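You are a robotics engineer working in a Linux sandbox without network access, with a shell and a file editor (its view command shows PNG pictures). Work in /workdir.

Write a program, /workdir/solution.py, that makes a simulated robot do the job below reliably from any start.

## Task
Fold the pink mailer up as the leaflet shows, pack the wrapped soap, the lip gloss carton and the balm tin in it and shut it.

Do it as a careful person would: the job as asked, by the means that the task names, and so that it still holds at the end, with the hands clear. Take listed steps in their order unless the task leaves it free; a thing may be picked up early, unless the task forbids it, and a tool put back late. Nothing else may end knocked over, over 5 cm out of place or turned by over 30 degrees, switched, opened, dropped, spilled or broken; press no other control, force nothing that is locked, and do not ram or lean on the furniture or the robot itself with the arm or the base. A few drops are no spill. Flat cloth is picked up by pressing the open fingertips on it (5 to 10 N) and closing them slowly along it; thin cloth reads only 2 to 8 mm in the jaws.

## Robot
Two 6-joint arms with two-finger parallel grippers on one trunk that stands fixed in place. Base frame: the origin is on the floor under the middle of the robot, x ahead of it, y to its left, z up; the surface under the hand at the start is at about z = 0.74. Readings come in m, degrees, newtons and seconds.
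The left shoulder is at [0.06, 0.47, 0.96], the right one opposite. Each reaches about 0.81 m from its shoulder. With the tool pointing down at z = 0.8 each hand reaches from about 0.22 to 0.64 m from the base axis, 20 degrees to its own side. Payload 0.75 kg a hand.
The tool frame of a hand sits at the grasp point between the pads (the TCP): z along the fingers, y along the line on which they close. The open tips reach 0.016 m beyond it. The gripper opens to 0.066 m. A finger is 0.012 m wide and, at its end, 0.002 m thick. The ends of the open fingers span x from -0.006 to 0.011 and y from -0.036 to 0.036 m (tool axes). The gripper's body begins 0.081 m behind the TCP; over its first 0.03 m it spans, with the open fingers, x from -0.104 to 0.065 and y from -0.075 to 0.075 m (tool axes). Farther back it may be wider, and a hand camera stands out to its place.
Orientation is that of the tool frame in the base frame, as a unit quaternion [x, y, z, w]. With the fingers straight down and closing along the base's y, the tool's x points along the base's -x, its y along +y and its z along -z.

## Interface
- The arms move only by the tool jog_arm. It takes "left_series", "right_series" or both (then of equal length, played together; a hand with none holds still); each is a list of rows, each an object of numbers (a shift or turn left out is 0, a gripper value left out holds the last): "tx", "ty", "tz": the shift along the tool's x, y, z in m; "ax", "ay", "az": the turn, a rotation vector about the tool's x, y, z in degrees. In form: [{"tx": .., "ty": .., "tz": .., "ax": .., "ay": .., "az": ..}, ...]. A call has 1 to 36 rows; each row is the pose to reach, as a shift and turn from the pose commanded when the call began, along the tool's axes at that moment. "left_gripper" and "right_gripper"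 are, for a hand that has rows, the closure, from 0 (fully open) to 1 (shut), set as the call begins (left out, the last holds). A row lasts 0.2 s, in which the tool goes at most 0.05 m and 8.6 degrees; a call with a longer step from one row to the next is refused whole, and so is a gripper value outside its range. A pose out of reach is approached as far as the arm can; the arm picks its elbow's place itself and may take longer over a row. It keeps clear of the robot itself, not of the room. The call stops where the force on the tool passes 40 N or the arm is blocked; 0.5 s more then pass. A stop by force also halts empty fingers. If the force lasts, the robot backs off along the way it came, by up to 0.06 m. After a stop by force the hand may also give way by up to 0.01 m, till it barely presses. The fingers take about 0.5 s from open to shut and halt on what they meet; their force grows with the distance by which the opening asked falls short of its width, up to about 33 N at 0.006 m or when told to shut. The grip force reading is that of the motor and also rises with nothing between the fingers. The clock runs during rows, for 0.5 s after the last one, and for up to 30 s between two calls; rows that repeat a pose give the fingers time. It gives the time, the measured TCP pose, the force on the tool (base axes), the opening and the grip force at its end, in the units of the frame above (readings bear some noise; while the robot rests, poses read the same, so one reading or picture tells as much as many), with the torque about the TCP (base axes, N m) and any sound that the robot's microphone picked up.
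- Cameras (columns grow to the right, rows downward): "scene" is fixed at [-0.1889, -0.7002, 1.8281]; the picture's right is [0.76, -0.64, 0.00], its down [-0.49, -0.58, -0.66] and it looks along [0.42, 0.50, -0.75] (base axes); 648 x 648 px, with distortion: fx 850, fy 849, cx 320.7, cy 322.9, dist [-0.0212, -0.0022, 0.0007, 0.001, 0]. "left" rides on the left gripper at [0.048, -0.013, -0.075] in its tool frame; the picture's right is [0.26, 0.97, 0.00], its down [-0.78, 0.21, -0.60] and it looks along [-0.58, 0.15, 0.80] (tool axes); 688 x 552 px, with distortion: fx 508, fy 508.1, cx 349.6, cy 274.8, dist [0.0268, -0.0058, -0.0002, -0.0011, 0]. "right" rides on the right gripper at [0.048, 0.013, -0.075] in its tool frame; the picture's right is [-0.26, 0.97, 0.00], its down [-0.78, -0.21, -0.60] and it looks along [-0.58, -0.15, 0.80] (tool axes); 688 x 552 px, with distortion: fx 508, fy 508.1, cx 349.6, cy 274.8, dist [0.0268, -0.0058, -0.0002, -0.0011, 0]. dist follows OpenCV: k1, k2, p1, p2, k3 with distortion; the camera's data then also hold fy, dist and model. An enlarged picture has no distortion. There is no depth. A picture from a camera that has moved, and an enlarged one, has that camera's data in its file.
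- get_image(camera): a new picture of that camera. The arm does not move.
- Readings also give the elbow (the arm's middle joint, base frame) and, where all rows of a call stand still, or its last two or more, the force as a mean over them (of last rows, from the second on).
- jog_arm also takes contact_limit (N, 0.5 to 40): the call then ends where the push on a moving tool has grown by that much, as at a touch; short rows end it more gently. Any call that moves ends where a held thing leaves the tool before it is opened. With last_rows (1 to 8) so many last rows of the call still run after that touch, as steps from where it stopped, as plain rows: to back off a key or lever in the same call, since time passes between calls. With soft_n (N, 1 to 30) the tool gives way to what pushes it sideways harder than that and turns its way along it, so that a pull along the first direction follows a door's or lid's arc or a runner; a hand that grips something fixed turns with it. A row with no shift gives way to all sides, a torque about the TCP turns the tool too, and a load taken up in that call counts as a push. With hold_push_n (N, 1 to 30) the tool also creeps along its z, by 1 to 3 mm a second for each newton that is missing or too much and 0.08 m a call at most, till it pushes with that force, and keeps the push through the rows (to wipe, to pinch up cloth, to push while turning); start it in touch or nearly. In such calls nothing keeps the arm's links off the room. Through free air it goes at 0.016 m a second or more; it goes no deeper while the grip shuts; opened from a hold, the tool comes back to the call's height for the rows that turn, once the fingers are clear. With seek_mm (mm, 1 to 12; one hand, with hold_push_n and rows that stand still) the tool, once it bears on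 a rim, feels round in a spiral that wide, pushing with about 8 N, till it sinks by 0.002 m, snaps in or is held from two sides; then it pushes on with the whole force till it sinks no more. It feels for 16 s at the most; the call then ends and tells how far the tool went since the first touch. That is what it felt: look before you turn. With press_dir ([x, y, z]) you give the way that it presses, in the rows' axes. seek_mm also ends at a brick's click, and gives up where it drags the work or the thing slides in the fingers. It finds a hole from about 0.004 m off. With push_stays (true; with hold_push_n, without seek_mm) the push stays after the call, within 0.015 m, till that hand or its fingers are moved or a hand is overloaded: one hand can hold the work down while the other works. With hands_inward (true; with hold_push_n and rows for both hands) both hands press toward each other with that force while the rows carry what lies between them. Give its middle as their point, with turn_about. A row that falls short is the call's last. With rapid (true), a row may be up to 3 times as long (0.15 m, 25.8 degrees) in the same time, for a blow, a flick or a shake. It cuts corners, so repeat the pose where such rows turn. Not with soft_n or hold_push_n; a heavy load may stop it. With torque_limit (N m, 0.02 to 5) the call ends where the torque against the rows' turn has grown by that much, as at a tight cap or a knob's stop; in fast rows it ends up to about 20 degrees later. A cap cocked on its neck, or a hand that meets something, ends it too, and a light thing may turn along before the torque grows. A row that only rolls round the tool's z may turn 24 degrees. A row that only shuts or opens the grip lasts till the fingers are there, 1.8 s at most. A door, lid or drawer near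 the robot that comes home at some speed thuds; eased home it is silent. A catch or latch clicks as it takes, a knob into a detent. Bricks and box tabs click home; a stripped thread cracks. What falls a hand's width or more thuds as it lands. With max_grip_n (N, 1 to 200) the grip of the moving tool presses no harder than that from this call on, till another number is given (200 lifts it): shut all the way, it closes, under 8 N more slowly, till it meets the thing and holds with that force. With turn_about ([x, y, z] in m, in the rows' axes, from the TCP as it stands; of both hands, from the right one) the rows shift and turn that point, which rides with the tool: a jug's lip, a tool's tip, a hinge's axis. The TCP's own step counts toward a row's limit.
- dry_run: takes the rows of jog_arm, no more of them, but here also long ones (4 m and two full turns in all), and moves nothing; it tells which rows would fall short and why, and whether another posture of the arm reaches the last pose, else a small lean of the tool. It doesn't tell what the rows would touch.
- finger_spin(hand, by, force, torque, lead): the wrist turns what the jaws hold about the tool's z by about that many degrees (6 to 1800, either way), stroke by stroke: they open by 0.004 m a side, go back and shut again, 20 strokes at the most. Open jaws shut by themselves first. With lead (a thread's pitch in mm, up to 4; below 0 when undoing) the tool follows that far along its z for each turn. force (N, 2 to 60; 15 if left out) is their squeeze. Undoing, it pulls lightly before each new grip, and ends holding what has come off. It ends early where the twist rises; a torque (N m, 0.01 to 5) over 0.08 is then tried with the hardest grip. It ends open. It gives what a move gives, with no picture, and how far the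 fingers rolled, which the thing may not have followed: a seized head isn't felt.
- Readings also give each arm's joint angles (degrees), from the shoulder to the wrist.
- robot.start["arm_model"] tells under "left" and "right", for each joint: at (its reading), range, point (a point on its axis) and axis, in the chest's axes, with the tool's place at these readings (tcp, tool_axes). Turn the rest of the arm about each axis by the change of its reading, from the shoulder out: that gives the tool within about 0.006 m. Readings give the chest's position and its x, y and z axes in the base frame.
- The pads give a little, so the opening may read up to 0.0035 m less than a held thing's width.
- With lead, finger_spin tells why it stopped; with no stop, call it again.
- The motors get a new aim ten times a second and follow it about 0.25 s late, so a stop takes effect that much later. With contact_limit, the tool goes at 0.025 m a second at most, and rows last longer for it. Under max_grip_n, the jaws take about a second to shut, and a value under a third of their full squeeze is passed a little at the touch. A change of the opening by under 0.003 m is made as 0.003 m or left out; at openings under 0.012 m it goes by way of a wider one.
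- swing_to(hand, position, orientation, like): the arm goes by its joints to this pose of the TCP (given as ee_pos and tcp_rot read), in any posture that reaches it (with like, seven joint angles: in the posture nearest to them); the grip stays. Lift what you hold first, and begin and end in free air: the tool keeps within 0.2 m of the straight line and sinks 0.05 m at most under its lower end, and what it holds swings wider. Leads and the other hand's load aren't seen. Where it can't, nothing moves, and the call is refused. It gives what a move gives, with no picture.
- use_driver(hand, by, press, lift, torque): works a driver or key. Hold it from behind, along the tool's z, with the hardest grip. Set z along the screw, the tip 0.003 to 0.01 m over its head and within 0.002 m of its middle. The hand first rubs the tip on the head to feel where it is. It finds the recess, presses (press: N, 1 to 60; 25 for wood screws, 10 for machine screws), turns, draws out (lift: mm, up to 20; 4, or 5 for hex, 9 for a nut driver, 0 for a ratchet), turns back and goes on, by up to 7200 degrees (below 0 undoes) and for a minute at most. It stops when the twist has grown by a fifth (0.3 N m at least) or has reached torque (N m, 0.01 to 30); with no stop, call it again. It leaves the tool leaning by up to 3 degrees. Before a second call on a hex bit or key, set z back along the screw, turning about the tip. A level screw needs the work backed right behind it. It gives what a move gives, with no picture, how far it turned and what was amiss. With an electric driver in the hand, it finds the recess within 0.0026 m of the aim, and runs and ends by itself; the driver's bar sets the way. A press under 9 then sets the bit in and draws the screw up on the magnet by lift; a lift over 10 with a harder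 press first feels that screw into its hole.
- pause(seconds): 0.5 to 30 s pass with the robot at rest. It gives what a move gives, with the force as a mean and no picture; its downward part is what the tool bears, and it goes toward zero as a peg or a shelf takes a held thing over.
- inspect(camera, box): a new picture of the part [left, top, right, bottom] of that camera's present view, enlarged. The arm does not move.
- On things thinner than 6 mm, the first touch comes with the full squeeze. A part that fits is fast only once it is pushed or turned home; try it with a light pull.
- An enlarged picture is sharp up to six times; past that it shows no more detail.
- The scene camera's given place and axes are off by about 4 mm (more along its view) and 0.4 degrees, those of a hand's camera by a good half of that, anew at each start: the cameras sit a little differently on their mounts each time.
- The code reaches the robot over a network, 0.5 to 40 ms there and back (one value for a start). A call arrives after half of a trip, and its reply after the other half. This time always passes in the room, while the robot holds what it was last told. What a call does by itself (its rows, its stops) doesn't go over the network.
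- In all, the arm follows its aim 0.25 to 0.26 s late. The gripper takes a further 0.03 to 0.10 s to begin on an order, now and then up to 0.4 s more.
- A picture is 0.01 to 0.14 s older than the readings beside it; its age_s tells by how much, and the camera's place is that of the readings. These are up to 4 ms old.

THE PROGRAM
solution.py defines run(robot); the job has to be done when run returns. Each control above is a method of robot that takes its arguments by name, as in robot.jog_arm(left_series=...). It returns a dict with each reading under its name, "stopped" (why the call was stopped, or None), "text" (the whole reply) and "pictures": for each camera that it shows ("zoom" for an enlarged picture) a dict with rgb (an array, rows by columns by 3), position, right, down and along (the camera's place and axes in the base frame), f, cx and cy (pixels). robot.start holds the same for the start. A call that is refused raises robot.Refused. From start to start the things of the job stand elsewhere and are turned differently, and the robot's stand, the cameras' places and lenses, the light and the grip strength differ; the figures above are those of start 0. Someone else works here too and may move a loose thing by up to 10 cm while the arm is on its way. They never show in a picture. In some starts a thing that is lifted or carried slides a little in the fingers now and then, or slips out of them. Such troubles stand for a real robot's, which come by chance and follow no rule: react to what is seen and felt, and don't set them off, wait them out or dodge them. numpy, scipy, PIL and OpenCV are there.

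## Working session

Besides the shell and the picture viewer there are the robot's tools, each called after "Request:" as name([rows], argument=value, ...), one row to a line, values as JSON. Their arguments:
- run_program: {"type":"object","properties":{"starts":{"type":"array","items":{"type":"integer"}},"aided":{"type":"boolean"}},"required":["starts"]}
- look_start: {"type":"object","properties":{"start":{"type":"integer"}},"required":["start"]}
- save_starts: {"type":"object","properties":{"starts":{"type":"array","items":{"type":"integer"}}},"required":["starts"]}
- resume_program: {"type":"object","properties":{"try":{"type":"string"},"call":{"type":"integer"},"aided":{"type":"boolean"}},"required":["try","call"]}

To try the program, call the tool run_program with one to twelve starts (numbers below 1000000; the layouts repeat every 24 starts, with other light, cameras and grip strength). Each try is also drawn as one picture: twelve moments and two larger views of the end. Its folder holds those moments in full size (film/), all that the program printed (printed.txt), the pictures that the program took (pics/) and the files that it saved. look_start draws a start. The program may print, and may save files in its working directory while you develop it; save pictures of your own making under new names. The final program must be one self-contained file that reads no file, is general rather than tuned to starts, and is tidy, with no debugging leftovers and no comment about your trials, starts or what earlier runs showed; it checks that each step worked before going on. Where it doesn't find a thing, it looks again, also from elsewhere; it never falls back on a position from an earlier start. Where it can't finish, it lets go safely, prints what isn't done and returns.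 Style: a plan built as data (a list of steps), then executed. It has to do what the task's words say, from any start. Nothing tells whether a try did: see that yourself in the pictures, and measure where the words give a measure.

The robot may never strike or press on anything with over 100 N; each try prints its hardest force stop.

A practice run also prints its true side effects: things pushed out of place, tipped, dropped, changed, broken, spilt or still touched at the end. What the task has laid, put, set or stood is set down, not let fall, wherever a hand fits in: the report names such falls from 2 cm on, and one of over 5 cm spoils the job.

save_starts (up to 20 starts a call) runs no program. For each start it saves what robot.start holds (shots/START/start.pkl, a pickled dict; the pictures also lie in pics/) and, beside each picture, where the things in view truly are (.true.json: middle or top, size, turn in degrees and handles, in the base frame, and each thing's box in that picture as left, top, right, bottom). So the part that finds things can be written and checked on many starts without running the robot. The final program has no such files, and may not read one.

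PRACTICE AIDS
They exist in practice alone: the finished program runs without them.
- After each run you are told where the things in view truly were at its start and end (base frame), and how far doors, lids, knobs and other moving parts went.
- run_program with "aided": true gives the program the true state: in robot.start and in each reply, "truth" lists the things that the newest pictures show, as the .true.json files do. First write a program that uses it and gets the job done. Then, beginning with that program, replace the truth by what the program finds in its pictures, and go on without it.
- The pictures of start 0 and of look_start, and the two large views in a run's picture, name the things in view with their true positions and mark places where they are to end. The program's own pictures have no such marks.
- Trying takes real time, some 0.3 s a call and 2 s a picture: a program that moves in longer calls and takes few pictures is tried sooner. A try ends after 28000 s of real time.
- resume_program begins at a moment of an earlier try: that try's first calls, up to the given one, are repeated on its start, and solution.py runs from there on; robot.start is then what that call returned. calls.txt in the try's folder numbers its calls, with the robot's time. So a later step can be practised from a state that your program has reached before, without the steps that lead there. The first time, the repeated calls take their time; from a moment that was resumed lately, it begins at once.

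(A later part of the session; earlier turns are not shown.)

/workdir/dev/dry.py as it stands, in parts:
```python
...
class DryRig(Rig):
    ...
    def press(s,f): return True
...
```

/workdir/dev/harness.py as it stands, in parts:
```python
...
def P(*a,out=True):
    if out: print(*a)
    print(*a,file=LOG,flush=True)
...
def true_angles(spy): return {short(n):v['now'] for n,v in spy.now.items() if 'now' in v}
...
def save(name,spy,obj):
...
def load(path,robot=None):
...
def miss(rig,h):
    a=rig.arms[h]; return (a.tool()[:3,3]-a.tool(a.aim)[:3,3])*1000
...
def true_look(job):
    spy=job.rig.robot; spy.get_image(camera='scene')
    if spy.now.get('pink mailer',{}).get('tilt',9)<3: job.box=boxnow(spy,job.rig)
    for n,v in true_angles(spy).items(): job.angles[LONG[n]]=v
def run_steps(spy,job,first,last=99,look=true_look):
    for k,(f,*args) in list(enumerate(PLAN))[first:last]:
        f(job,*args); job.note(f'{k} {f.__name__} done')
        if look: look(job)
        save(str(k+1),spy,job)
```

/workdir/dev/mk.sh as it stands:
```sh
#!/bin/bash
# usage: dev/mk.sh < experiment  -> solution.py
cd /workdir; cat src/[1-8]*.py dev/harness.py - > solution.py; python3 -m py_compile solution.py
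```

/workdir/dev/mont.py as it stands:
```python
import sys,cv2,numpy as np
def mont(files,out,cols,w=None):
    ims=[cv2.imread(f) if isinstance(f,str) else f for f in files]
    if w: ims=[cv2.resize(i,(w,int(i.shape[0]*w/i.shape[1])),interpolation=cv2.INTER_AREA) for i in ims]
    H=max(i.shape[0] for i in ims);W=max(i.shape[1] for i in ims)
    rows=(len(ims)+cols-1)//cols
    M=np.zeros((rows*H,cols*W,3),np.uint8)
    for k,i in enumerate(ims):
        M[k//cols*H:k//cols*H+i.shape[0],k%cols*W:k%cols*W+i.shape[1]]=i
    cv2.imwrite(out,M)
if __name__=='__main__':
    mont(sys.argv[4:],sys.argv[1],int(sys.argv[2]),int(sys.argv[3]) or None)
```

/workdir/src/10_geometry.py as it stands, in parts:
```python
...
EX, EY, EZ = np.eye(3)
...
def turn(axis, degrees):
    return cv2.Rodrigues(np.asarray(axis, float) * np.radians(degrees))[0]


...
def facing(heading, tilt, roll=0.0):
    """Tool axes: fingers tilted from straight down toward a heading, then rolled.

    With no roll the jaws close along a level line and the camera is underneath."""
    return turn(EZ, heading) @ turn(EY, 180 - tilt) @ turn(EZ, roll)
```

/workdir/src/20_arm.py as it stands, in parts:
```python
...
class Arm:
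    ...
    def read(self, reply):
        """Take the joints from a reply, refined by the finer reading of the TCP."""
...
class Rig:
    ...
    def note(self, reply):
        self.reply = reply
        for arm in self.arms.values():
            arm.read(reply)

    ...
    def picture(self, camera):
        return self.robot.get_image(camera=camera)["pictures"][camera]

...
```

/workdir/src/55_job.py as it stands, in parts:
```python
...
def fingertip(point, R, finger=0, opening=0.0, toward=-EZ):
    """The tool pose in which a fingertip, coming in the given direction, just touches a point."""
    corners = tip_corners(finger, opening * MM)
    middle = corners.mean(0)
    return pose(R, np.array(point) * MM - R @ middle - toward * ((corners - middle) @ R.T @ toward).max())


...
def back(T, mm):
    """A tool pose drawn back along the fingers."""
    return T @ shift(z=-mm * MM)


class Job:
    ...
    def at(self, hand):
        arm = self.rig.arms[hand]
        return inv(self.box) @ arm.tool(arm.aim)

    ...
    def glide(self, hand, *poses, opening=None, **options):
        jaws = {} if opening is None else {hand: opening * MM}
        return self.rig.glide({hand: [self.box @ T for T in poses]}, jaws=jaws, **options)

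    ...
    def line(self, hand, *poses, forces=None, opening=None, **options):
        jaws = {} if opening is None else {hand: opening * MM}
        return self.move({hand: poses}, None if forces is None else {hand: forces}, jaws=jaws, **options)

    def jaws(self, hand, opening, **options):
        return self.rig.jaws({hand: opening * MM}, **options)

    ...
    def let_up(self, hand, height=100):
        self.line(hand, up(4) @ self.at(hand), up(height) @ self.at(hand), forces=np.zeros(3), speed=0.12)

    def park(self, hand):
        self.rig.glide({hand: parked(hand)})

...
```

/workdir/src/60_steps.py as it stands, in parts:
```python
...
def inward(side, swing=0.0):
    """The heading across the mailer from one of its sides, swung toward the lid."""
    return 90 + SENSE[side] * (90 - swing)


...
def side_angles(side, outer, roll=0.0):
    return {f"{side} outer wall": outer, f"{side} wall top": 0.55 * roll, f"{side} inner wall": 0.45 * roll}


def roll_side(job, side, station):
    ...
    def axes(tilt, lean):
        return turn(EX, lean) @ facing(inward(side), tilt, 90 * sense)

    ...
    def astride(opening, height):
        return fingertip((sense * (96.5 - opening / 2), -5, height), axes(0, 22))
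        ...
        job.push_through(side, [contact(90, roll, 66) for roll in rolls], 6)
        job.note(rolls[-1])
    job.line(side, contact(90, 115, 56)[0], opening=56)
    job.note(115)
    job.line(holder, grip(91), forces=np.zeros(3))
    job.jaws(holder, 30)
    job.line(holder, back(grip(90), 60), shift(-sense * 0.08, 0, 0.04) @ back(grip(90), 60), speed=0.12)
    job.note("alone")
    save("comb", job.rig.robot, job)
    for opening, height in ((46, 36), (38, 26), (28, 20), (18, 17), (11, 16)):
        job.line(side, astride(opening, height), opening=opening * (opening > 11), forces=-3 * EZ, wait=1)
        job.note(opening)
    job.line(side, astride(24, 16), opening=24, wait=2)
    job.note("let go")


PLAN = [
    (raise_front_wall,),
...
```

Request:
resume_program(try="040_start9", call=189, aided=true)

```text
start 9: the program ran to its end; ended at 530 s after 28 calls; force stops 0; side effects: none; picture: runs/042_start9/film.png
truly, at the start (base frame, m): pink mailer middle [0.357, 0.155, 0.741], turned -78.0 degrees; wrapped soap middle [0.314, -0.269, 0.755], turned 53.0 degrees; pink mailer inside top [0.361, 0.156, 0.743], turned -78.0 degrees; lip gloss carton middle [0.381, -0.32, 0.755], turned 53.0 degrees; balm tin middle [0.445, -0.369, 0.754], turned 53.0 degrees; project board middle [0.381, -0.32, 0.743], turned 53.0 degrees; pink mailer right front ear middle [0.294, 0.023, 0.741], turned to -0.0 degrees (shut 90.0, open 0.0); pink mailer front wall middle [0.269, 0.136, 0.741], turned to 0.0 degrees (shut 90.0, open 0.0); pink mailer right outer wall middle [0.384, 0.033, 0.741], turned to -0.0 degrees (shut 90.0, open 0.0); pink mailer right wall top middle [0.391, -0.001, 0.741], turned to 0.0 degrees (shut 90.0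, open 0.0); pink mailer right inner wall middle [0.398, -0.034, 0.741], turned to 0.0 degrees (shut 90.0, open 0.0); pink mailer right back ear middle [0.469, 0.061, 0.741], turned to 0.0 degrees (shut 90.0, open 0.0); pink mailer back wall middle [0.446, 0.174, 0.741], turned to -0.0 degrees (shut 90.0, open 0.0); pink mailer left front ear middle [0.245, 0.25, 0.741], turned to -0.0 degrees (shut 90.0, open 0.0); pink mailer left outer wall middle [0.331, 0.277, 0.741], turned to -0.0 degrees (shut 90.0, open 0.0); pink mailer left wall top middle [0.323, 0.312, 0.741], turned to 0.0 degrees (shut 90.0, open 0.0)
truly, at the end (base frame, m): pink mailer middle [0.378, 0.113, 0.742], turned -87.0 degrees; wrapped soap middle [0.314, -0.269, 0.755], turned 53.0 degrees; pink mailer inside top [0.382, 0.114, 0.743], turned -87.0 degrees; lip gloss carton middle [0.381, -0.32, 0.755], turned 53.0 degrees; balm tin middle [0.445, -0.369, 0.754], turned 53.0 degrees; pink mailer right outer wall middle [0.383, 0.02, 0.773], turned to 89.8 degrees (shut 90.0, open 0.0); pink mailer right inner wall middle [0.383, 0.027, 0.776], turned to 109.0 degrees (shut 90.0, open 0.0); pink mailer right front ear middle [0.348, 0.022, 0.773], turned to 89.6 degrees (shut 90.0, open 0.0); pink mailer right wall top middle [0.383, 0.023, 0.806], turned to 69.6 degrees (shut 90.0, open 0.0); pink mailer right back ear middle [0.418, 0.025, 0.773], turned to 89.5 degrees (shut 90.0, open 0.0); pink mailer front wall middle [0.317, 0.11, 0.773], turned to 87.1 degrees (shut 90.0, open 0.0); pink mailer back wall middle [0.439, 0.117, 0.773], turned to 85.9 degrees (shut 90.0, open 0.0); pink mailer left front ear middle [0.339, 0.201, 0.773], turned to 90.6 degrees (shut 90.0, open 0.0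); pink mailer right lid wing middle [0.451, 0.012, 0.862], turned to -1.3 degrees (shut 90.0, open 0.0); pink mailer left lid wing middle [0.431, 0.22, 0.863], turned to 20.3 degrees (shut 90.0, open 0.0); pink mailer left wall top middle [0.37, 0.273, 0.742], turned to 0.9 degrees (shut 90.0, open 0.0)
truly, parts that move: pink mailer right front ear turns from 90 (shut) to 0 (open) degrees: -0 at the start, -0 to 91.2 on the way, 89.6 at the end; pink mailer front wall turns from 90 (shut) to 0 (open) degrees: 0 at the start, 0 to 92 on the way, 87.1 at the end; pink mailer right outer wall turns from 90 (shut) to 0 (open) degrees: -0 at the start, -0 to 90.4 on the way, 89.8 at the end; pink mailer right wall top turns from 90 (shut) to 0 (open) degrees: 0 at the start, 0 to 98.3 on the way, 69.6 at the end; pink mailer right inner wall turns from 90 (shut) to 0 (open) degrees: 0 at the start, 0 to 109.3 on the way, 109 at the end; pink mailer right back ear turns from 90 (shut) to 0 (open) degrees: 0 at the start, 0 to 90.1 on the way, 89.5 at the end; pink mailer back wall turns from 90 (shut) to 0 (open) degrees: -0 at the start, -0 to 88.4 on the way, 85.9 at the end; pink mailer left front ear turns from 90 (shut) to 0 (open) degrees: -0 at the start, -0 to 91 on the way, 90.6 at the end
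#193 lifted l:m[-0 -0 -1] op2 r:m[ 4 -3 -1] op0 box(-1,-1,-0,z28,t9) bw=87 fw=70 l=1 lbe=88 lfe=91 llwi=20 low=2 lwto=1 rbe=87 rfe=91
#196 down l:m[-2 -1 -1] op2 r:m[-0  0  3] op0 box(-0,-1,-0,z1,t0) fw=91 low=1 riw=7 row=16 rwto=8
#197 50 l:m[-2 -0 -1] op2 r:m[ 0 -1  3] op0 box(-0,-1,-0,z1,t0) rlwi=-1 row=43
#198 90 l:m[-2 -0 -1] op2 r:m[ 1 -3  2] op0 box(-0,-1,-0,z1,t0) rbe=89 row=83
#201 moved l:m[-2  3 -0] op2 r:m[-0 -3  2] op0 box(-2,3,0,z1,t0) fw=91 riw=5 row=84 rwto=5
#204 open l:m[-2  3 -0] op2 r:m[-0 -2  3] op66 box(-2,3,0,z1,t0) rbe=90 riw=6 row=90 rwto=6
#205 60 l:m[-2  3 -0] op2 r:m[ 0 -3 -1] op66 box(-2,3,0,z1,t0) riw=14 rwto=44
#206 100 l:m[-2  3 -0] op2 r:m[ 5 -3 -6] op66 box(-2,3,0,z1,t0) riw=11 row=89 rwto=97
#207 115 l:m[-2  3 -0] op2 r:m[ 4 -1 -3] op56 box(-2,3,0,z1,t0) riw=23 rwto=98
#210 alone l:m[ 0  0 -1] op30 r:m[ 3 -2 -4] op56 box(-1,3,0,z0,t0) 
CK comb 210
#211 46 l:m[-1  0 -0] op30 r:m[ 3 -1 -0] op46 box(3,4,1,z0,t0) riw=32
#212 38 l:m[-1 -0 -0] op30 r:m[ 2 -3 -2] op39 box(2,4,0,z0,t0) riw=48
#213 28 l:m[-1 -0 -0] op30 r:m[ 0 -3  2] op27 box(1,4,0,z0,t0) riw=60
#214 18 l:m[-1 -0 -0] op30 r:m[-1 -3  6] op21 box(1,4,0,z0,t0) fw=90 rfe=90 riw=74 rwto=90
#215 11 l:m[-1 -0 -0] op30 r:m[-1 -2  7] op9 box(-1,5,0,z1,t0) fw=87 riw=109 row=90 rwto=71
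#216 let go l:m[-1 -0 -0] op30 r:m[ 4 -3 -4] op24 box(0,5,0,z1,t0) rwto=70
#216 7 roll_side done l:m[-1 -0 -0] op30 r:m[ 4 -3 -4] op24 box(0,5,0,z1,t0) 
CK 8 217
```

```bash
cd /workdir; grep -i -c "click" runs/042_start9/calls.txt; tail -3 runs/042_start9/calls.txt | cut -c1-200; dev/mk.sh <<'E'
def run(robot):
    spy,job=load('042_start9/ck_8.pkl',robot); side='right'; sense=1
    job.line(side,back(job.at(side),75),forces=np.zeros(3)); job.note('out'); true_look(job)
    R=turn(EX, 15) @ facing(inward(side), 0, 90 * sense)
    job.jaws(side,0)
    job.line(side,fingertip((89,0,74),R)); job.line(side,fingertip((89,0,66),R),speed=0.02); job.note('touch')
    for f in (10,20,30):
        job.rig.press({side:f}); job.note(f)
    P([k for k in job.rig.reply if not k.startswith(('left','right'))], job.rig.reply['text'][-300:])
    job.let_up(side,60); job.note('off'); job.park(side)
    job.glide('left',fingertip((-10,-10,110),turn(EX,15)@facing(0,10,-90)),opening=66); job.rig.picture('left')
E
```

```text
0
215 528.6 s jog_arm
216 529.9 s jog_arm
217 529.9 s get_image
```

Request:
resume_program(try="042_start9", call=217, aided=true)

```text
start 9: the program ran to its end; ended at 552 s after 12 calls; force stops 0; side effects: none; picture: runs/043_start9/film.png
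truly, at the start (base frame, m): pink mailer middle [0.357, 0.155, 0.741], turned -78.0 degrees; wrapped soap middle [0.314, -0.269, 0.755], turned 53.0 degrees; pink mailer inside top [0.361, 0.156, 0.743], turned -78.0 degrees; lip gloss carton middle [0.381, -0.32, 0.755], turned 53.0 degrees; balm tin middle [0.445, -0.369, 0.754], turned 53.0 degrees; project board middle [0.381, -0.32, 0.743], turned 53.0 degrees; pink mailer right front ear middle [0.294, 0.023, 0.741], turned to -0.0 degrees (shut 90.0, open 0.0); pink mailer front wall middle [0.269, 0.136, 0.741], turned to 0.0 degrees (shut 90.0, open 0.0); pink mailer right outer wall middle [0.384, 0.033, 0.741], turned to -0.0 degrees (shut 90.0, open 0.0); pink mailer right wall top middle [0.391, -0.001, 0.741], turned to 0.0 degrees (shut 90.0, open 0.0); pink mailer right inner wall middle [0.398, -0.034, 0.741], turned to 0.0 degrees (shut 90.0, open 0.0); pink mailer right back ear middle [0.469, 0.061, 0.741], turned to 0.0 degrees (shut 90.0, open 0.0); pink mailer back wall middle [0.446, 0.174, 0.741], turned to -0.0 degrees (shut 90.0, open 0.0); pink mailer left front ear middle [0.245, 0.25, 0.741], turned to -0.0 degrees (shut 90.0, open 0.0); pink mailer left outer wall middle [0.331, 0.277, 0.741], turned to -0.0 degrees (shut 90.0, open 0.0); pink mailer left wall top middle [0.323, 0.312, 0.741], turned to 0.0 degrees (shut 90.0, open 0.0)
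truly, at the end (base frame, m): pink mailer middle [0.379, 0.113, 0.741], turned -86.0 degrees; wrapped soap middle [0.314, -0.269, 0.755], turned 53.0 degrees; pink mailer inside top [0.383, 0.113, 0.743], turned -86.0 degrees; lip gloss carton middle [0.381, -0.32, 0.755], turned 53.0 degrees; balm tin middle [0.445, -0.369, 0.754], turned 53.0 degrees; pink mailer lid middle [0.447, 0.117, 0.862], turned to -0.4 degrees (shut 90.0, open 0.0); pink mailer front wall middle [0.318, 0.109, 0.773], turned to 86.9 degrees (shut 90.0, open 0.0); pink mailer left lid wing middle [0.432, 0.22, 0.863], turned to 20.3 degrees (shut 90.0, open 0.0); pink mailer tuck flap middle [0.454, 0.118, 0.947], turned to 0.1 degrees (shut 90.0, open 0.0); pink mailer back wall middle [0.44, 0.117, 0.773], turned to 85.8 degrees (shut 90.0, open 0.0); pink mailer right wall top middle [0.384, 0.023, 0.806], turned to 69.7 degrees (shut 90.0, open 0.0); pink mailer left front ear middle [0.339, 0.2, 0.773], turned to 90.6 degrees (shut 90.0, open 0.0); pink mailer left back ear middle [0.408, 0.206, 0.774], turned to 87.5 degrees (shut 90.0, open 0.0); pink mailer right inner wall middle [0.384, 0.027, 0.776], turned to 108.8 degrees (shut 90.0, open 0.0); pink mailer right outer wall middle [0.385, 0.02, 0.773], turned to 89.8 degrees (shut 90.0, open 0.0); pink mailer right lid wing middle [0.454, 0.012, 0.862], turned to -1.3 degrees (shut 90.0, open 0.0)
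truly, parts that move: pink mailer right front ear turns from 90 (shut) to 0 (open) degrees: -0 at the start, -0 to 91.2 on the way, 89.6 at the end; pink mailer front wall turns from 90 (shut) to 0 (open) degrees: 0 at the start, 0 to 92 on the way, 86.9 at the end; pink mailer right outer wall turns from 90 (shut) to 0 (open) degrees: -0 at the start, -0 to 90.4 on the way, 89.8 at the end; pink mailer right wall top turns from 90 (shut) to 0 (open) degrees: 0 at the start, 0 to 98.3 on the way, 69.7 at the end; pink mailer right inner wall turns from 90 (shut) to 0 (open) degrees: 0 at the start, 0 to 109.3 on the way, 108.8 at the end; pink mailer right back ear turns from 90 (shut) to 0 (open) degrees: 0 at the start, 0 to 90.1 on the way, 89.5 at the end; pink mailer back wall turns from 90 (shut) to 0 (open) degrees: -0 at the start, -0 to 87.9 on the way, 85.8 at the end; pink mailer left front ear turns from 90 (shut) to 0 (open) degrees: -0 at the start, -0 to 90.9 on the way, 90.6 at the end
#218 out l:m[-2 -1 -0] op30 r:m[ 3 -2  0] op24 box(0,-0,0,z1,t0) bw=86 fw=87 lbe=88 lfe=91 llwi=20 rlwi=-1 row=90 rwto=70
#222 touch l:m[-2 -1  0] op30 r:m[ 3 -1  2] op0 box(0,1,1,z0,t0) 
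#223 10 l:m[-2 -1  0] op30 r:m[ 3 -1 -0] op0 box(0,1,1,z1,t0) 
#224 20 l:m[-2 -1  0] op30 r:m[ 3 -1 -0] op0 box(0,1,1,z1,t0) 
#225 30 l:m[-2 -1  1] op30 r:m[ 3 -1 -0] op0 box(0,1,1,z1,t0) 
['stopped', 'text', 'time_s', 'chest position', 'chest axes', 'truth', 'pictures'] ght_grasp_force: 19.8
right_joint angles: [62.3, 49.8, 0.0, 57.9, -15.2, 62.7, 66.4]
right_elbow: [0.184, -0.2329, 1.108]
right joints allow a turn about the tool's z of: [110.0, -240.0]
chest position: [-0.0001, -0.0001, 0.9602]
chest axes: [[1.0, 0.0, 0.0004], [0.0, 1.0, 0.0], [-0.0004, 0.0, 1.0]]
#226 off l:m[-2 -1  1] op30 r:m[ 3 -1  2] op0 box(0,1,1,z0,t0)
```

```bash
cd /workdir; ls runs/043_start9/pics | tail -4; python3 dev/mont.py out/m.png 2 0 $(ls runs/043_start9/pics/*left.png | tail -1) runs/043_start9/film/$(ls runs/043_start9/film | tail -1)
```

```text
274_scene.json
274_scene.png
284_left.json
284_left.png
```

View /workdir/out/m.png

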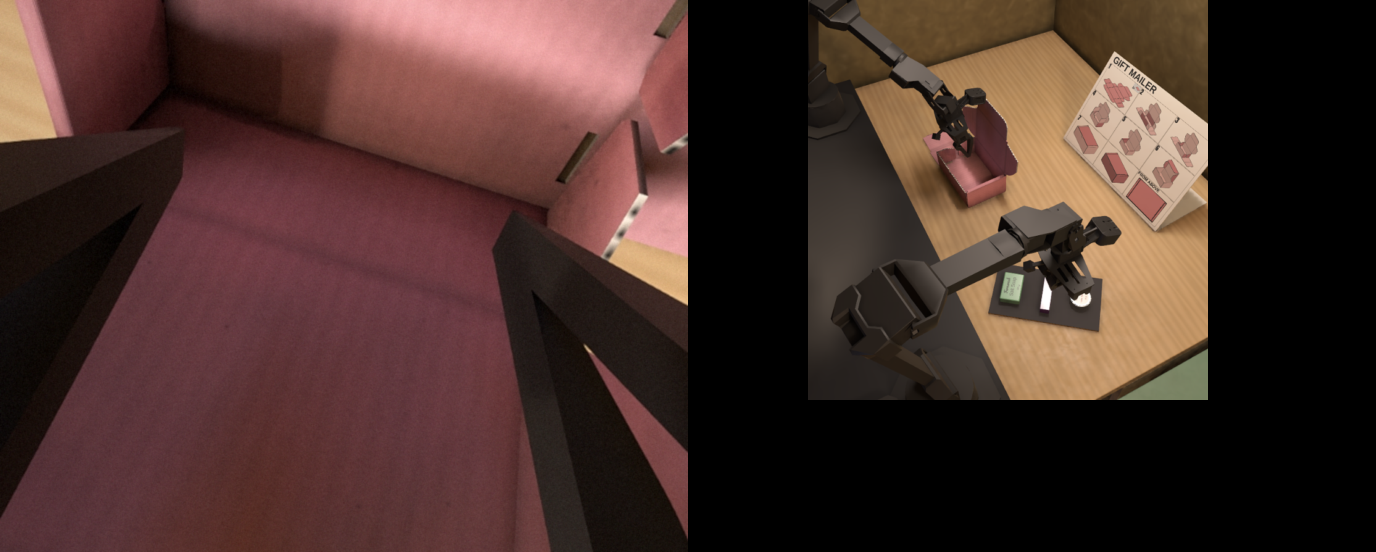

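```bash
cd /workdir; dev/mk.sh <<'E'
def run(robot):
    spy,job=load('042_start9/ck_8.pkl',robot); side='right'; sense=1
    job.line(side,back(job.at(side),75),forces=np.zeros(3)); job.park(side)
    job.glide('left',fingertip((0,-35,140),facing(12,5,0)),opening=66); job.line('left',fingertip((10,-28,70),facing(12,0,0))); job.rig.picture('left')
    spy.inspect(camera='left',box=[200,120,520,380])
E
```

```text
(no output)
```

Request:
resume_program(try="042_start9", call=217)

```text
start 9: the program ran to its end; ended at 548 s after 7 calls; force stops 0; side effects: none; picture: runs/044_start9/film.png
truly, at the start (base frame, m): pink mailer middle [0.357, 0.155, 0.741], turned -78.0 degrees; wrapped soap middle [0.314, -0.269, 0.755], turned 53.0 degrees; pink mailer inside top [0.361, 0.156, 0.743], turned -78.0 degrees; lip gloss carton middle [0.381, -0.32, 0.755], turned 53.0 degrees; balm tin middle [0.445, -0.369, 0.754], turned 53.0 degrees; project board middle [0.381, -0.32, 0.743], turned 53.0 degrees; pink mailer right front ear middle [0.294, 0.023, 0.741], turned to -0.0 degrees (shut 90.0, open 0.0); pink mailer front wall middle [0.269, 0.136, 0.741], turned to 0.0 degrees (shut 90.0, open 0.0); pink mailer right outer wall middle [0.384, 0.033, 0.741], turned to -0.0 degrees (shut 90.0, open 0.0); pink mailer right wall top middle [0.391, -0.001, 0.741], turned to 0.0 degrees (shut 90.0, open 0.0); pink mailer right inner wall middle [0.398, -0.034, 0.741], turned to 0.0 degrees (shut 90.0, open 0.0); pink mailer right back ear middle [0.469, 0.061, 0.741], turned to 0.0 degrees (shut 90.0, open 0.0); pink mailer back wall middle [0.446, 0.174, 0.741], turned to -0.0 degrees (shut 90.0, open 0.0); pink mailer left front ear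 middle [0.245, 0.25, 0.741], turned to -0.0 degrees (shut 90.0, open 0.0); pink mailer left outer wall middle [0.331, 0.277, 0.741], turned to -0.0 degrees (shut 90.0, open 0.0); pink mailer left wall top middle [0.323, 0.312, 0.741], turned to 0.0 degrees (shut 90.0, open 0.0)
truly, at the end (base frame, m): pink mailer middle [0.378, 0.113, 0.742], turned -87.0 degrees; wrapped soap middle [0.314, -0.269, 0.755], turned 53.0 degrees; pink mailer inside top [0.382, 0.114, 0.743], turned -87.0 degrees; lip gloss carton middle [0.381, -0.32, 0.755], turned 53.0 degrees; balm tin middle [0.445, -0.369, 0.754], turned 53.0 degrees; pink mailer front wall middle [0.317, 0.11, 0.773], turned to 87.1 degrees (shut 90.0, open 0.0); pink mailer right wall top middle [0.383, 0.023, 0.806], turned to 69.6 degrees (shut 90.0, open 0.0); pink mailer right inner wall middle [0.383, 0.027, 0.776], turned to 109.0 degrees (shut 90.0, open 0.0); pink mailer right front ear middle [0.348, 0.022, 0.773], turned to 89.6 degrees (shut 90.0, open 0.0); pink mailer right outer wall middle [0.383, 0.02, 0.773], turned to 89.8 degrees (shut 90.0, open 0.0); pink mailer lid middle [0.445, 0.117, 0.862], turned to 0.7 degrees (shut 90.0, open 0.0); pink mailer back wall middle [0.439, 0.117, 0.773], turned to 85.9 degrees (shut 90.0, open 0.0); pink mailer right back ear middle [0.418, 0.025, 0.773], turned to 89.5 degrees (shut 90.0, open 0.0); pink mailer left front ear middle [0.339, 0.201, 0.773], turned to 90.6 degrees (shut 90.0, open 0.0); pink mailer left back ear middle [0.408, 0.206, 0.773], turned to 87.5 degrees (shut 90.0, open 0.0); pink mailer right lid wing middle [0.451, 0.012, 0.862], turned to -1.3 degrees (shut 90.0, open 0.0)
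truly, parts that move: pink mailer right front ear turns from 90 (shut) to 0 (open) degrees: -0 at the start, -0 to 89.6 on the way, 89.6 at the end; pink mailer front wall turns from 90 (shut) to 0 (open) degrees: 0 at the start, 0 to 87.1 on the way, 87.1 at the end; pink mailer right outer wall turns from 90 (shut) to 0 (open) degrees: -0 at the start, -0 to 89.8 on the way, 89.8 at the end; pink mailer right wall top turns from 90 (shut) to 0 (open) degrees: 0 at the start, 0 to 69.6 on the way, 69.6 at the end; pink mailer right inner wall turns from 90 (shut) to 0 (open) degrees: 0 at the start, 0 to 109 on the way, 109 at the end; pink mailer right back ear turns from 90 (shut) to 0 (open) degrees: 0 at the start, 0 to 89.5 on the way, 89.5 at the end; pink mailer back wall turns from 90 (shut) to 0 (open) degrees: -0 at the start, -0 to 85.9 on the way, 85.9 at the end; pink mailer left front ear turns from 90 (shut) to 0 (open) degrees: -0 at the start, -0 to 90.6 on the way, 90.6 at the end
```

```bash
cd /workdir; python3 dev/mont.py out/m.png 2 600 $(ls runs/044_start9/pics/*left.png | tail -1) $(ls runs/044_start9/pics/*zoom*.png | tail -1)
```

```text
(no output)
```

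View /workdir/out/m.png

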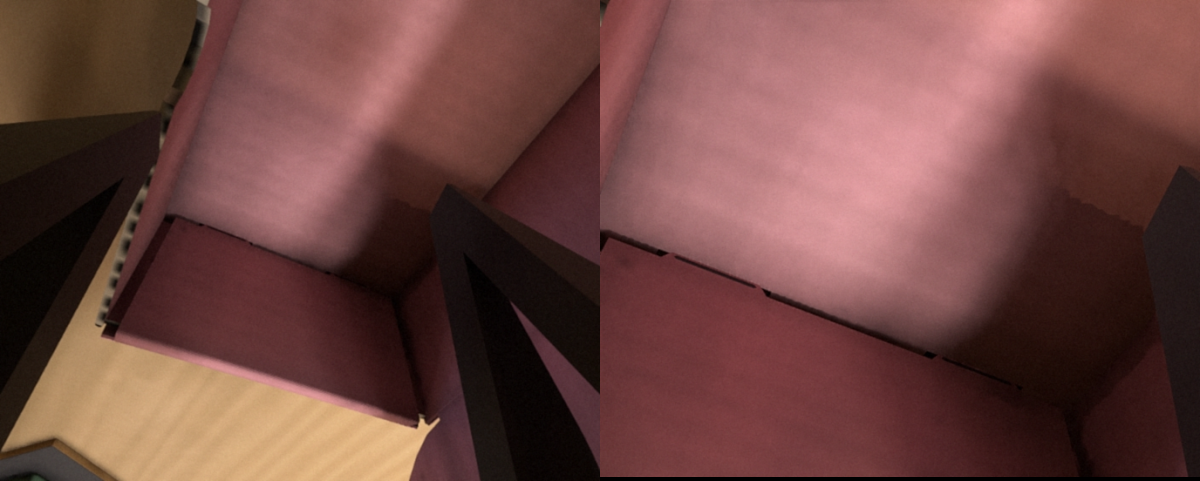

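```bash
cd /workdir; dev/mk.sh <<'E'
def run(robot):
    spy,job=load('042_start9/ck_8.pkl',robot); side='right'; sense=1; rig=job.rig
    def st(t):
        a=true_angles(spy); P(t,*[a.get(k) for k in('row','rwto','riw','rfe','rbe','fw','bw')],'op',rig.arms[side].opening*1000,rig.reply['right_grasp_force'],(job.box[:3,:3].T@miss(rig,side)).round(),spy.now.get('pink mailer',{}).get('centre'))
    def A(height,tilt=0):
        return fingertip((91-2,-2,height),turn(EX, 15) @ facing(inward(side), tilt, 90 * sense))
    job.line(side,A(9),forces=np.zeros(3)); st('low')
    job.jaws(side,0,max_grip_n=7,wait=6); st('7N')
    job.jaws(side,0,max_grip_n=14,wait=6); st('14N')
    job.jaws(side,0,max_grip_n=200,wait=6); st('full')
    job.jaws(side,22,wait=4); st('open')
    job.line(side,A(32)); job.jaws(side,0,max_grip_n=14,wait=8); st('high 14N')
    job.line(side,A(14),forces=-12*EZ,speed=0.02); st('drag')
    job.line(side,A(14,6),speed=0.02); st('tilt+')
    job.line(side,A(14,-6),speed=0.02); st('tilt-')
    job.line(side,A(14,0),forces=np.zeros(3),speed=0.02); job.jaws(side,22,wait=4,max_grip_n=200); st('open')
E
```

```text
(no output)
```

Request:
resume_program(try="042_start9", call=217, aided=true)

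```text
start 9: the program ran to its end; ended at 551 s after 12 calls; force stops 0; side effects: gift lid is still touched; picture: runs/045_start9/film.png
truly, at the start (base frame, m): pink mailer middle [0.357, 0.155, 0.741], turned -78.0 degrees; wrapped soap middle [0.314, -0.269, 0.755], turned 53.0 degrees; pink mailer inside top [0.361, 0.156, 0.743], turned -78.0 degrees; lip gloss carton middle [0.381, -0.32, 0.755], turned 53.0 degrees; balm tin middle [0.445, -0.369, 0.754], turned 53.0 degrees; project board middle [0.381, -0.32, 0.743], turned 53.0 degrees; pink mailer right front ear middle [0.294, 0.023, 0.741], turned to -0.0 degrees (shut 90.0, open 0.0); pink mailer front wall middle [0.269, 0.136, 0.741], turned to 0.0 degrees (shut 90.0, open 0.0); pink mailer right outer wall middle [0.384, 0.033, 0.741], turned to -0.0 degrees (shut 90.0, open 0.0); pink mailer right wall top middle [0.391, -0.001, 0.741], turned to 0.0 degrees (shut 90.0, open 0.0); pink mailer right inner wall middle [0.398, -0.034, 0.741], turned to 0.0 degrees (shut 90.0, open 0.0); pink mailer right back ear middle [0.469, 0.061, 0.741], turned to 0.0 degrees (shut 90.0, open 0.0); pink mailer back wall middle [0.446, 0.174, 0.741], turned to -0.0 degrees (shut 90.0, open 0.0); pink mailer left front ear middle [0.245, 0.25, 0.741], turned to -0.0 degrees (shut 90.0, open 0.0); pink mailer left outer wall middle [0.331, 0.277, 0.741], turned to -0.0 degrees (shut 90.0, open 0.0); pink mailer left wall top middle [0.323, 0.312, 0.741], turned to 0.0 degrees (shut 90.0, open 0.0)
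truly, at the end (base frame, m): pink mailer middle [0.383, 0.113, 0.742], turned -87.0 degrees; wrapped soap middle [0.314, -0.269, 0.755], turned 53.0 degrees; lip gloss carton middle [0.381, -0.32, 0.755], turned 53.0 degrees; balm tin middle [0.445, -0.369, 0.754], turned 53.0 degrees; pink mailer right outer wall middle [0.388, 0.019, 0.773], turned to 89.6 degrees (shut 90.0, open 0.0); pink mailer right inner wall middle [0.388, 0.027, 0.775], turned to 98.7 degrees (shut 90.0, open 0.0); pink mailer right front ear middle [0.354, 0.021, 0.773], turned to 89.5 degrees (shut 90.0, open 0.0); pink mailer right wall top middle [0.388, 0.023, 0.805], turned to 80.5 degrees (shut 90.0, open 0.0); pink mailer front wall middle [0.323, 0.109, 0.773], turned to 87.7 degrees (shut 90.0, open 0.0); pink mailer back wall middle [0.443, 0.116, 0.773], turned to 87.3 degrees (shut 90.0, open 0.0); pink mailer right lid wing middle [0.456, 0.011, 0.862], turned to -1.3 degrees (shut 90.0, open 0.0); pink mailer left front ear middle [0.344, 0.2, 0.773], turned to 90.4 degrees (shut 90.0, open 0.0); pink mailer left lid wing middle [0.436, 0.22, 0.863], turned to 20.3 degrees (shut 90.0, open 0.0); pink mailer lid middle [0.449, 0.117, 0.862], turned to -2.1 degrees (shut 90.0, open 0.0); pink mailer left wall top middle [0.374, 0.272, 0.742], turned to 0.8 degrees (shut 90.0, open 0.0); pink mailer left outer wall middle [0.376, 0.238, 0.742], turned to -0.0 degrees (shut 90.0, open 0.0)
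truly, parts that move: pink mailer right front ear turns from 90 (shut) to 0 (open) degrees: -0 at the start, -0 to 90 on the way, 89.5 at the end; pink mailer front wall turns from 90 (shut) to 0 (open) degrees: 0 at the start, 0 to 87.7 on the way, 87.7 at the end; pink mailer right outer wall turns from 90 (shut) to 0 (open) degrees: -0 at the start, -0 to 90.4 on the way, 89.6 at the end; pink mailer right wall top turns from 90 (shut) to 0 (open) degrees: 0 at the start, 0 to 80.5 on the way, 80.5 at the end; pink mailer right inner wall turns from 90 (shut) to 0 (open) degrees: 0 at the start, 0 to 110 on the way, 98.7 at the end; pink mailer right back ear turns from 90 (shut) to 0 (open) degrees: 0 at the start, 0 to 0 on the way, 0 at the end; pink mailer back wall turns from 90 (shut) to 0 (open) degrees: -0 at the start, -0 to 87.3 on the way, 87.3 at the end; pink mailer left front ear turns from 90 (shut) to 0 (open) degrees: -0 at the start, -0 to 90.6 on the way, 90.4 at the end
low 89.8 69.6 109.0 89.6 None 87.0 85.9 op 24.0 0.1 [ 2. -2.  1.] [0.378, 0.113, 0.743]
7N 89.9 69.4 109.3 89.6 None 87.0 85.6 op 10.200000000000001 4.9 [ 1. -2. -0.] [0.378, 0.112, 0.743]
14N 90.0 70.1 110.0 89.6 None 87.0 85.5 op 8.3 17.9 [ 1. -2. -0.] [0.378, 0.113, 0.743]
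full 90.0 70.2 109.9 89.6 None 87.0 85.5 op 8.3 17.6 [ 1. -2. -0.] [0.378, 0.113, 0.743]
open 89.8 69.5 109.0 89.5 None 86.9 85.3 op 22.4 0.1 [ 1. -2. -1.] [0.379, 0.112, 0.742]
high 14N 90.0 70.0 110.0 89.6 None 86.9 85.2 op 8.6 12.6 [ 0. -1.  4.] [0.381, 0.114, 0.742]
NOTE 225 ['heard: click, click']
drag 90.0 80.5 99.9 89.6 None 87.6 86.8 op 9.0 14.0 [ 1. -0.  7.] [0.383, 0.113, 0.741]
tilt+ 89.7 80.5 99.9 89.5 None 87.6 87.0 op 9.0 13.6 [3. 0. 6.] [0.383, 0.113, 0.748]
tilt- 90.4 80.5 99.9 90.0 None 87.7 87.2 op 9.299999999999999 14.8 [1. 0. 4.] [0.383, 0.113, 0.741]
open 89.6 80.5 98.7 89.5 None 87.7 87.3 op 21.8 0.0 [ 2. -0.  4.] [0.383, 0.113, 0.742]
```

```bash
cd /workdir
python3 - <<'E'
s=open('src/60_steps.py').read()
a=s.index('    save("comb"'); b=s.index("PLAN = [")
s=s[:a]+'''    job.park(holder)
    for opening, height in ((46, 36), (36, 26), (26, 20), (17, 16), (9, 16)):
        job.line(side, astride(opening, height), opening=opening * (opening > 11), forces=-3 * EZ, wait=1)
    job.note("shut")
    for force in (14, 24):
        job.line(side, astride(11, 16), opening=20, forces=np.zeros(3), wait=1)
        job.line(side, astride(11, 32))
        job.jaws(side, 0, max_grip_n=14, wait=6)
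        job.line(side, astride(11, 14), forces=-force * EZ, speed=0.02)
        job.note(force)
    job.line(side, job.at(side), forces=np.zeros(3))
    job.jaws(side, 26, max_grip_n=200)
    job.line(side, back(astride(11, 16), 80), speed=0.1)
    job.jaws(side, 0)
    job.line(side, fingertip((sense * 88, -5, 72), axes(0, 22)))
    job.line(side, fingertip((sense * 88, -5, 64), axes(0, 22)), speed=0.02)
    job.rig.press({side: 25})
    job.note("ridge")
    job.let_up(side)
    job.angles.update(side_angles(side, 90, 180), **{"front wall": 87})
    job.park(side)


'''+s[b:]
open('src/60_steps.py','w').write(s)
E
dev/mk.sh <<'E'
def run(robot):
    spy,job=load('040_start9/ck_7.pkl',robot)
    run_steps(spy,job,7,9)
E
```

```text
(no output)
```

Request:
resume_program(try="040_start9", call=189, aided=true)

```text
start 9: the program ran to its end; ended at 636 s after 87 calls; force stops 0; side effects: none; picture: runs/046_start9/film.png
truly, at the start (base frame, m): pink mailer middle [0.357, 0.155, 0.741], turned -78.0 degrees; wrapped soap middle [0.314, -0.269, 0.755], turned 53.0 degrees; pink mailer inside top [0.361, 0.156, 0.743], turned -78.0 degrees; lip gloss carton middle [0.381, -0.32, 0.755], turned 53.0 degrees; balm tin middle [0.445, -0.369, 0.754], turned 53.0 degrees; project board middle [0.381, -0.32, 0.743], turned 53.0 degrees; pink mailer right front ear middle [0.294, 0.023, 0.741], turned to -0.0 degrees (shut 90.0, open 0.0); pink mailer front wall middle [0.269, 0.136, 0.741], turned to 0.0 degrees (shut 90.0, open 0.0); pink mailer right outer wall middle [0.384, 0.033, 0.741], turned to -0.0 degrees (shut 90.0, open 0.0); pink mailer right wall top middle [0.391, -0.001, 0.741], turned to 0.0 degrees (shut 90.0, open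 0.0); pink mailer right inner wall middle [0.398, -0.034, 0.741], turned to 0.0 degrees (shut 90.0, open 0.0); pink mailer right back ear middle [0.469, 0.061, 0.741], turned to 0.0 degrees (shut 90.0, open 0.0); pink mailer back wall middle [0.446, 0.174, 0.741], turned to -0.0 degrees (shut 90.0, open 0.0); pink mailer left front ear middle [0.245, 0.25, 0.741], turned to -0.0 degrees (shut 90.0, open 0.0); pink mailer left outer wall middle [0.331, 0.277, 0.741], turned to -0.0 degrees (shut 90.0, open 0.0); pink mailer left wall top middle [0.323, 0.312, 0.741], turned to 0.0 degrees (shut 90.0, open 0.0)
truly, at the end (base frame, m): pink mailer middle [0.378, 0.105, 0.741], turned -87.0 degrees; wrapped soap middle [0.314, -0.269, 0.755], turned 53.0 degrees; pink mailer inside top [0.382, 0.105, 0.743], turned -87.0 degrees; lip gloss carton middle [0.381, -0.32, 0.755], turned 53.0 degrees; balm tin middle [0.445, -0.369, 0.754], turned 53.0 degrees; project board middle [0.381, -0.32, 0.743], turned 53.0 degrees; pink mailer left lid wing middle [0.41, 0.195, 0.862], turned to 72.4 degrees (shut 90.0, open 0.0); pink mailer left wall top middle [0.374, 0.195, 0.805], turned to 85.5 degrees (shut 90.0, open 0.0); pink mailer left outer wall middle [0.374, 0.198, 0.773], turned to 89.6 degrees (shut 90.0, open 0.0); pink mailer left inner wall middle [0.374, 0.191, 0.774], turned to 93.8 degrees (shut 90.0, open 0.0); pink mailer left back ear middle [0.407, 0.196, 0.772], turned to 89.5 degrees (shut 90.0, open 0.0); pink mailer tuck flap middle [0.436, 0.107, 0.947], turned to 0.1 degrees (shut 90.0, open 0.0); pink mailer lid middle [0.437, 0.107, 0.862], turned to 1.4 degrees (shut 90.0, open 0.0); pink mailer front wall middle [0.319, 0.102, 0.773], turned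 to 90.4 degrees (shut 90.0, open 0.0); pink mailer back wall middle [0.437, 0.107, 0.773], turned to 89.4 degrees (shut 90.0, open 0.0)
truly, parts that move: pink mailer right front ear turns from 90 (shut) to 0 (open) degrees: -0 at the start, -0 to 91.2 on the way, 89.5 at the end; pink mailer front wall turns from 90 (shut) to 0 (open) degrees: 0 at the start, 0 to 91.8 on the way, 90.4 at the end; pink mailer right outer wall turns from 90 (shut) to 0 (open) degrees: -0 at the start, -0 to 90.4 on the way, 89.6 at the end; pink mailer right wall top turns from 90 (shut) to 0 (open) degrees: 0 at the start, 0 to 98.1 on the way, 93.7 at the end; pink mailer right inner wall turns from 90 (shut) to 0 (open) degrees: 0 at the start, 0 to 109.6 on the way, 85.5 at the end; pink mailer right back ear turns from 90 (shut) to 0 (open) degrees: 0 at the start, 0 to 90.1 on the way, 89.5 at the end; pink mailer back wall turns from 90 (shut) to 0 (open) degrees: -0 at the start, -0 to 89.4 on the way, 89.4 at the end; pink mailer left front ear turns from 90 (shut) to 0 (open) degrees: -0 at the start, -0 to 90.9 on the way, 89.5 at the end
lfe=91 llwi=20 low=2 lwto=1 rbe=87 rfe=91
#196 down l:m[-2 -0 -1] op2 r:m[0 0 2] op0 box(-0,-1,-0,z1,t0) fw=91 low=1 riw=8 row=15 rwto=9
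#197 50 l:m[-2 -0 -1] op2 r:m[ 0 -2  4] op0 box(1,-1,-0,z1,t0) rlwi=-1 row=43
#198 90 l:m[-2 -0 -1] op2 r:m[ 1 -3  2] op0 box(1,-1,-0,z1,t0) rbe=89 row=83
#201 moved l:m[-4  3  0] op2 r:m[-1 -2  2] op0 box(-4,3,0,z1,t0) fw=91 riw=5 rwto=5
#204 open l:m[-4  3  0] op2 r:m[ 0 -2  3] op66 box(-4,3,0,z1,t0) rbe=90 row=90
#205 60 l:m[-4  3 -0] op2 r:m[ 1 -3 -1] op66 box(-3,3,0,z1,t0) riw=14 rwto=43
#206 100 l:m[-4  3 -0] op2 r:m[ 5 -3 -6] op66 box(-3,3,0,z1,t0) riw=11 row=89 rwto=97
#207 115 l:m[-4  3 -0] op2 r:m[ 4 -2 -3] op56 box(-3,3,0,z0,t0) rfe=90 riw=23 row=88 rwto=98
#210 alone l:m[ 1  0 -1] op30 r:m[ 3 -2 -5] op56 box(-1,2,0,z0,t0) 
#216 shut l:m[-1  2  2] op30 r:m[-1 -2  7] op9 box(0,4,0,z1,t0) fw=87 riw=109 row=90 rwto=71
NOTE 220 ['heard: click, click']
#220 14 l:m[-1  2  3] op30 r:m[-0 -1  4] op9 box(0,5,0,z1,t0) bw=87 riw=100 rwto=81
#224 24 l:m[-1  2  4] op30 r:m[ 1 -4 -4] op9 box(2,-1,0,z1,t0) riw=97 rwto=83
#231 ridge l:m[-1  2  4] op30 r:m[ 3 -1 -2] op0 box(3,-2,0,z4,t2) riw=85 rwto=95
#233 7 roll_side done l:m[-1  2  5] op30 r:m[ 1 -2 -1] op0 box(8,-2,-1,z1,t0) 
CK 8 234
#238 lifted l:m[-1  2  5] op30 r:m[ 1 -1  1] op2 box(1,-2,-0,z21,t11) 
#241 down l:m[ 1 -1 -1] op0 r:m[ 2 -3 -2] op2 box(1,-3,-0,z0,t0) fw=90 liw=8 low=15 lwto=9 rwto=94
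#242 50 l:m[ 0 -1  0] op0 r:m[ 2 -3 -2] op2 box(1,-3,-0,z0,t0) low=42
#243 90 l:m[-2 -0 -1] op0 r:m[ 3 -2 -2] op2 box(2,-1,-1,z1,t0) bw=85 l=-6 lbe=89 liw=2 llwi=76 low=86 lwto=3
#246 open l:m[0 1 3] op65 r:m[ 3 -1 -2] op2 box(3,-0,-2,z1,t0) bw=86 l=-4 lbe=90 liw=5 llwi=104 low=90 lwto=6
#247 60 l:m[-0  0 -0] op66 r:m[ 3 -1 -2] op2 box(3,-0,-2,z0,t0) liw=14 llwi=163 lwto=42
#248 100 l:m[-2 -0 -2] op66 r:m[ 3 -1 -2] op2 box(3,-0,-2,z0,t0) bw=88 l=-1 liw=11 llwi=85 lwto=90
#249 115 l:m[-3 -0 -1] op56 r:m[ 3 -1 -2] op2 box(3,-0,-2,z0,t0) liw=30 low=87
#252 alone l:m[-2 -1 -3] op56 r:m[ 1 -2 -1] op30 box(2,-1,-1,z0,t0) liw=28 lwto=92
#258 shut l:m[5 2 7] op9 r:m[ 3 -2 -1] op30 box(2,3,-0,z1,t0) l=0 liw=108 llwi=73 low=90 lwto=72
NOTE 262 ['heard: click, click']
#262 14 l:m[3 2 9] op9 r:m[ 3 -3 -1] op30 box(1,3,-0,z0,t0) bw=89 liw=100 lwto=80
#266 24 l:m[2 1 9] op9 r:m[ 4 -3 -1] op30 box(-0,5,-0,z0,t0) liw=99 lwto=81
#273 ridge l:m[ 0  0 -0] op0 r:m[ 4 -4 -1] op30 box(2,7,-0,z1,t0) liw=94 lwto=85
#275 8 roll_side done l:m[ 1  1 -0] op0 r:m[ 4 -4 -0] op30 box(0,7,1,z0,t0) 
CK 9 276
```

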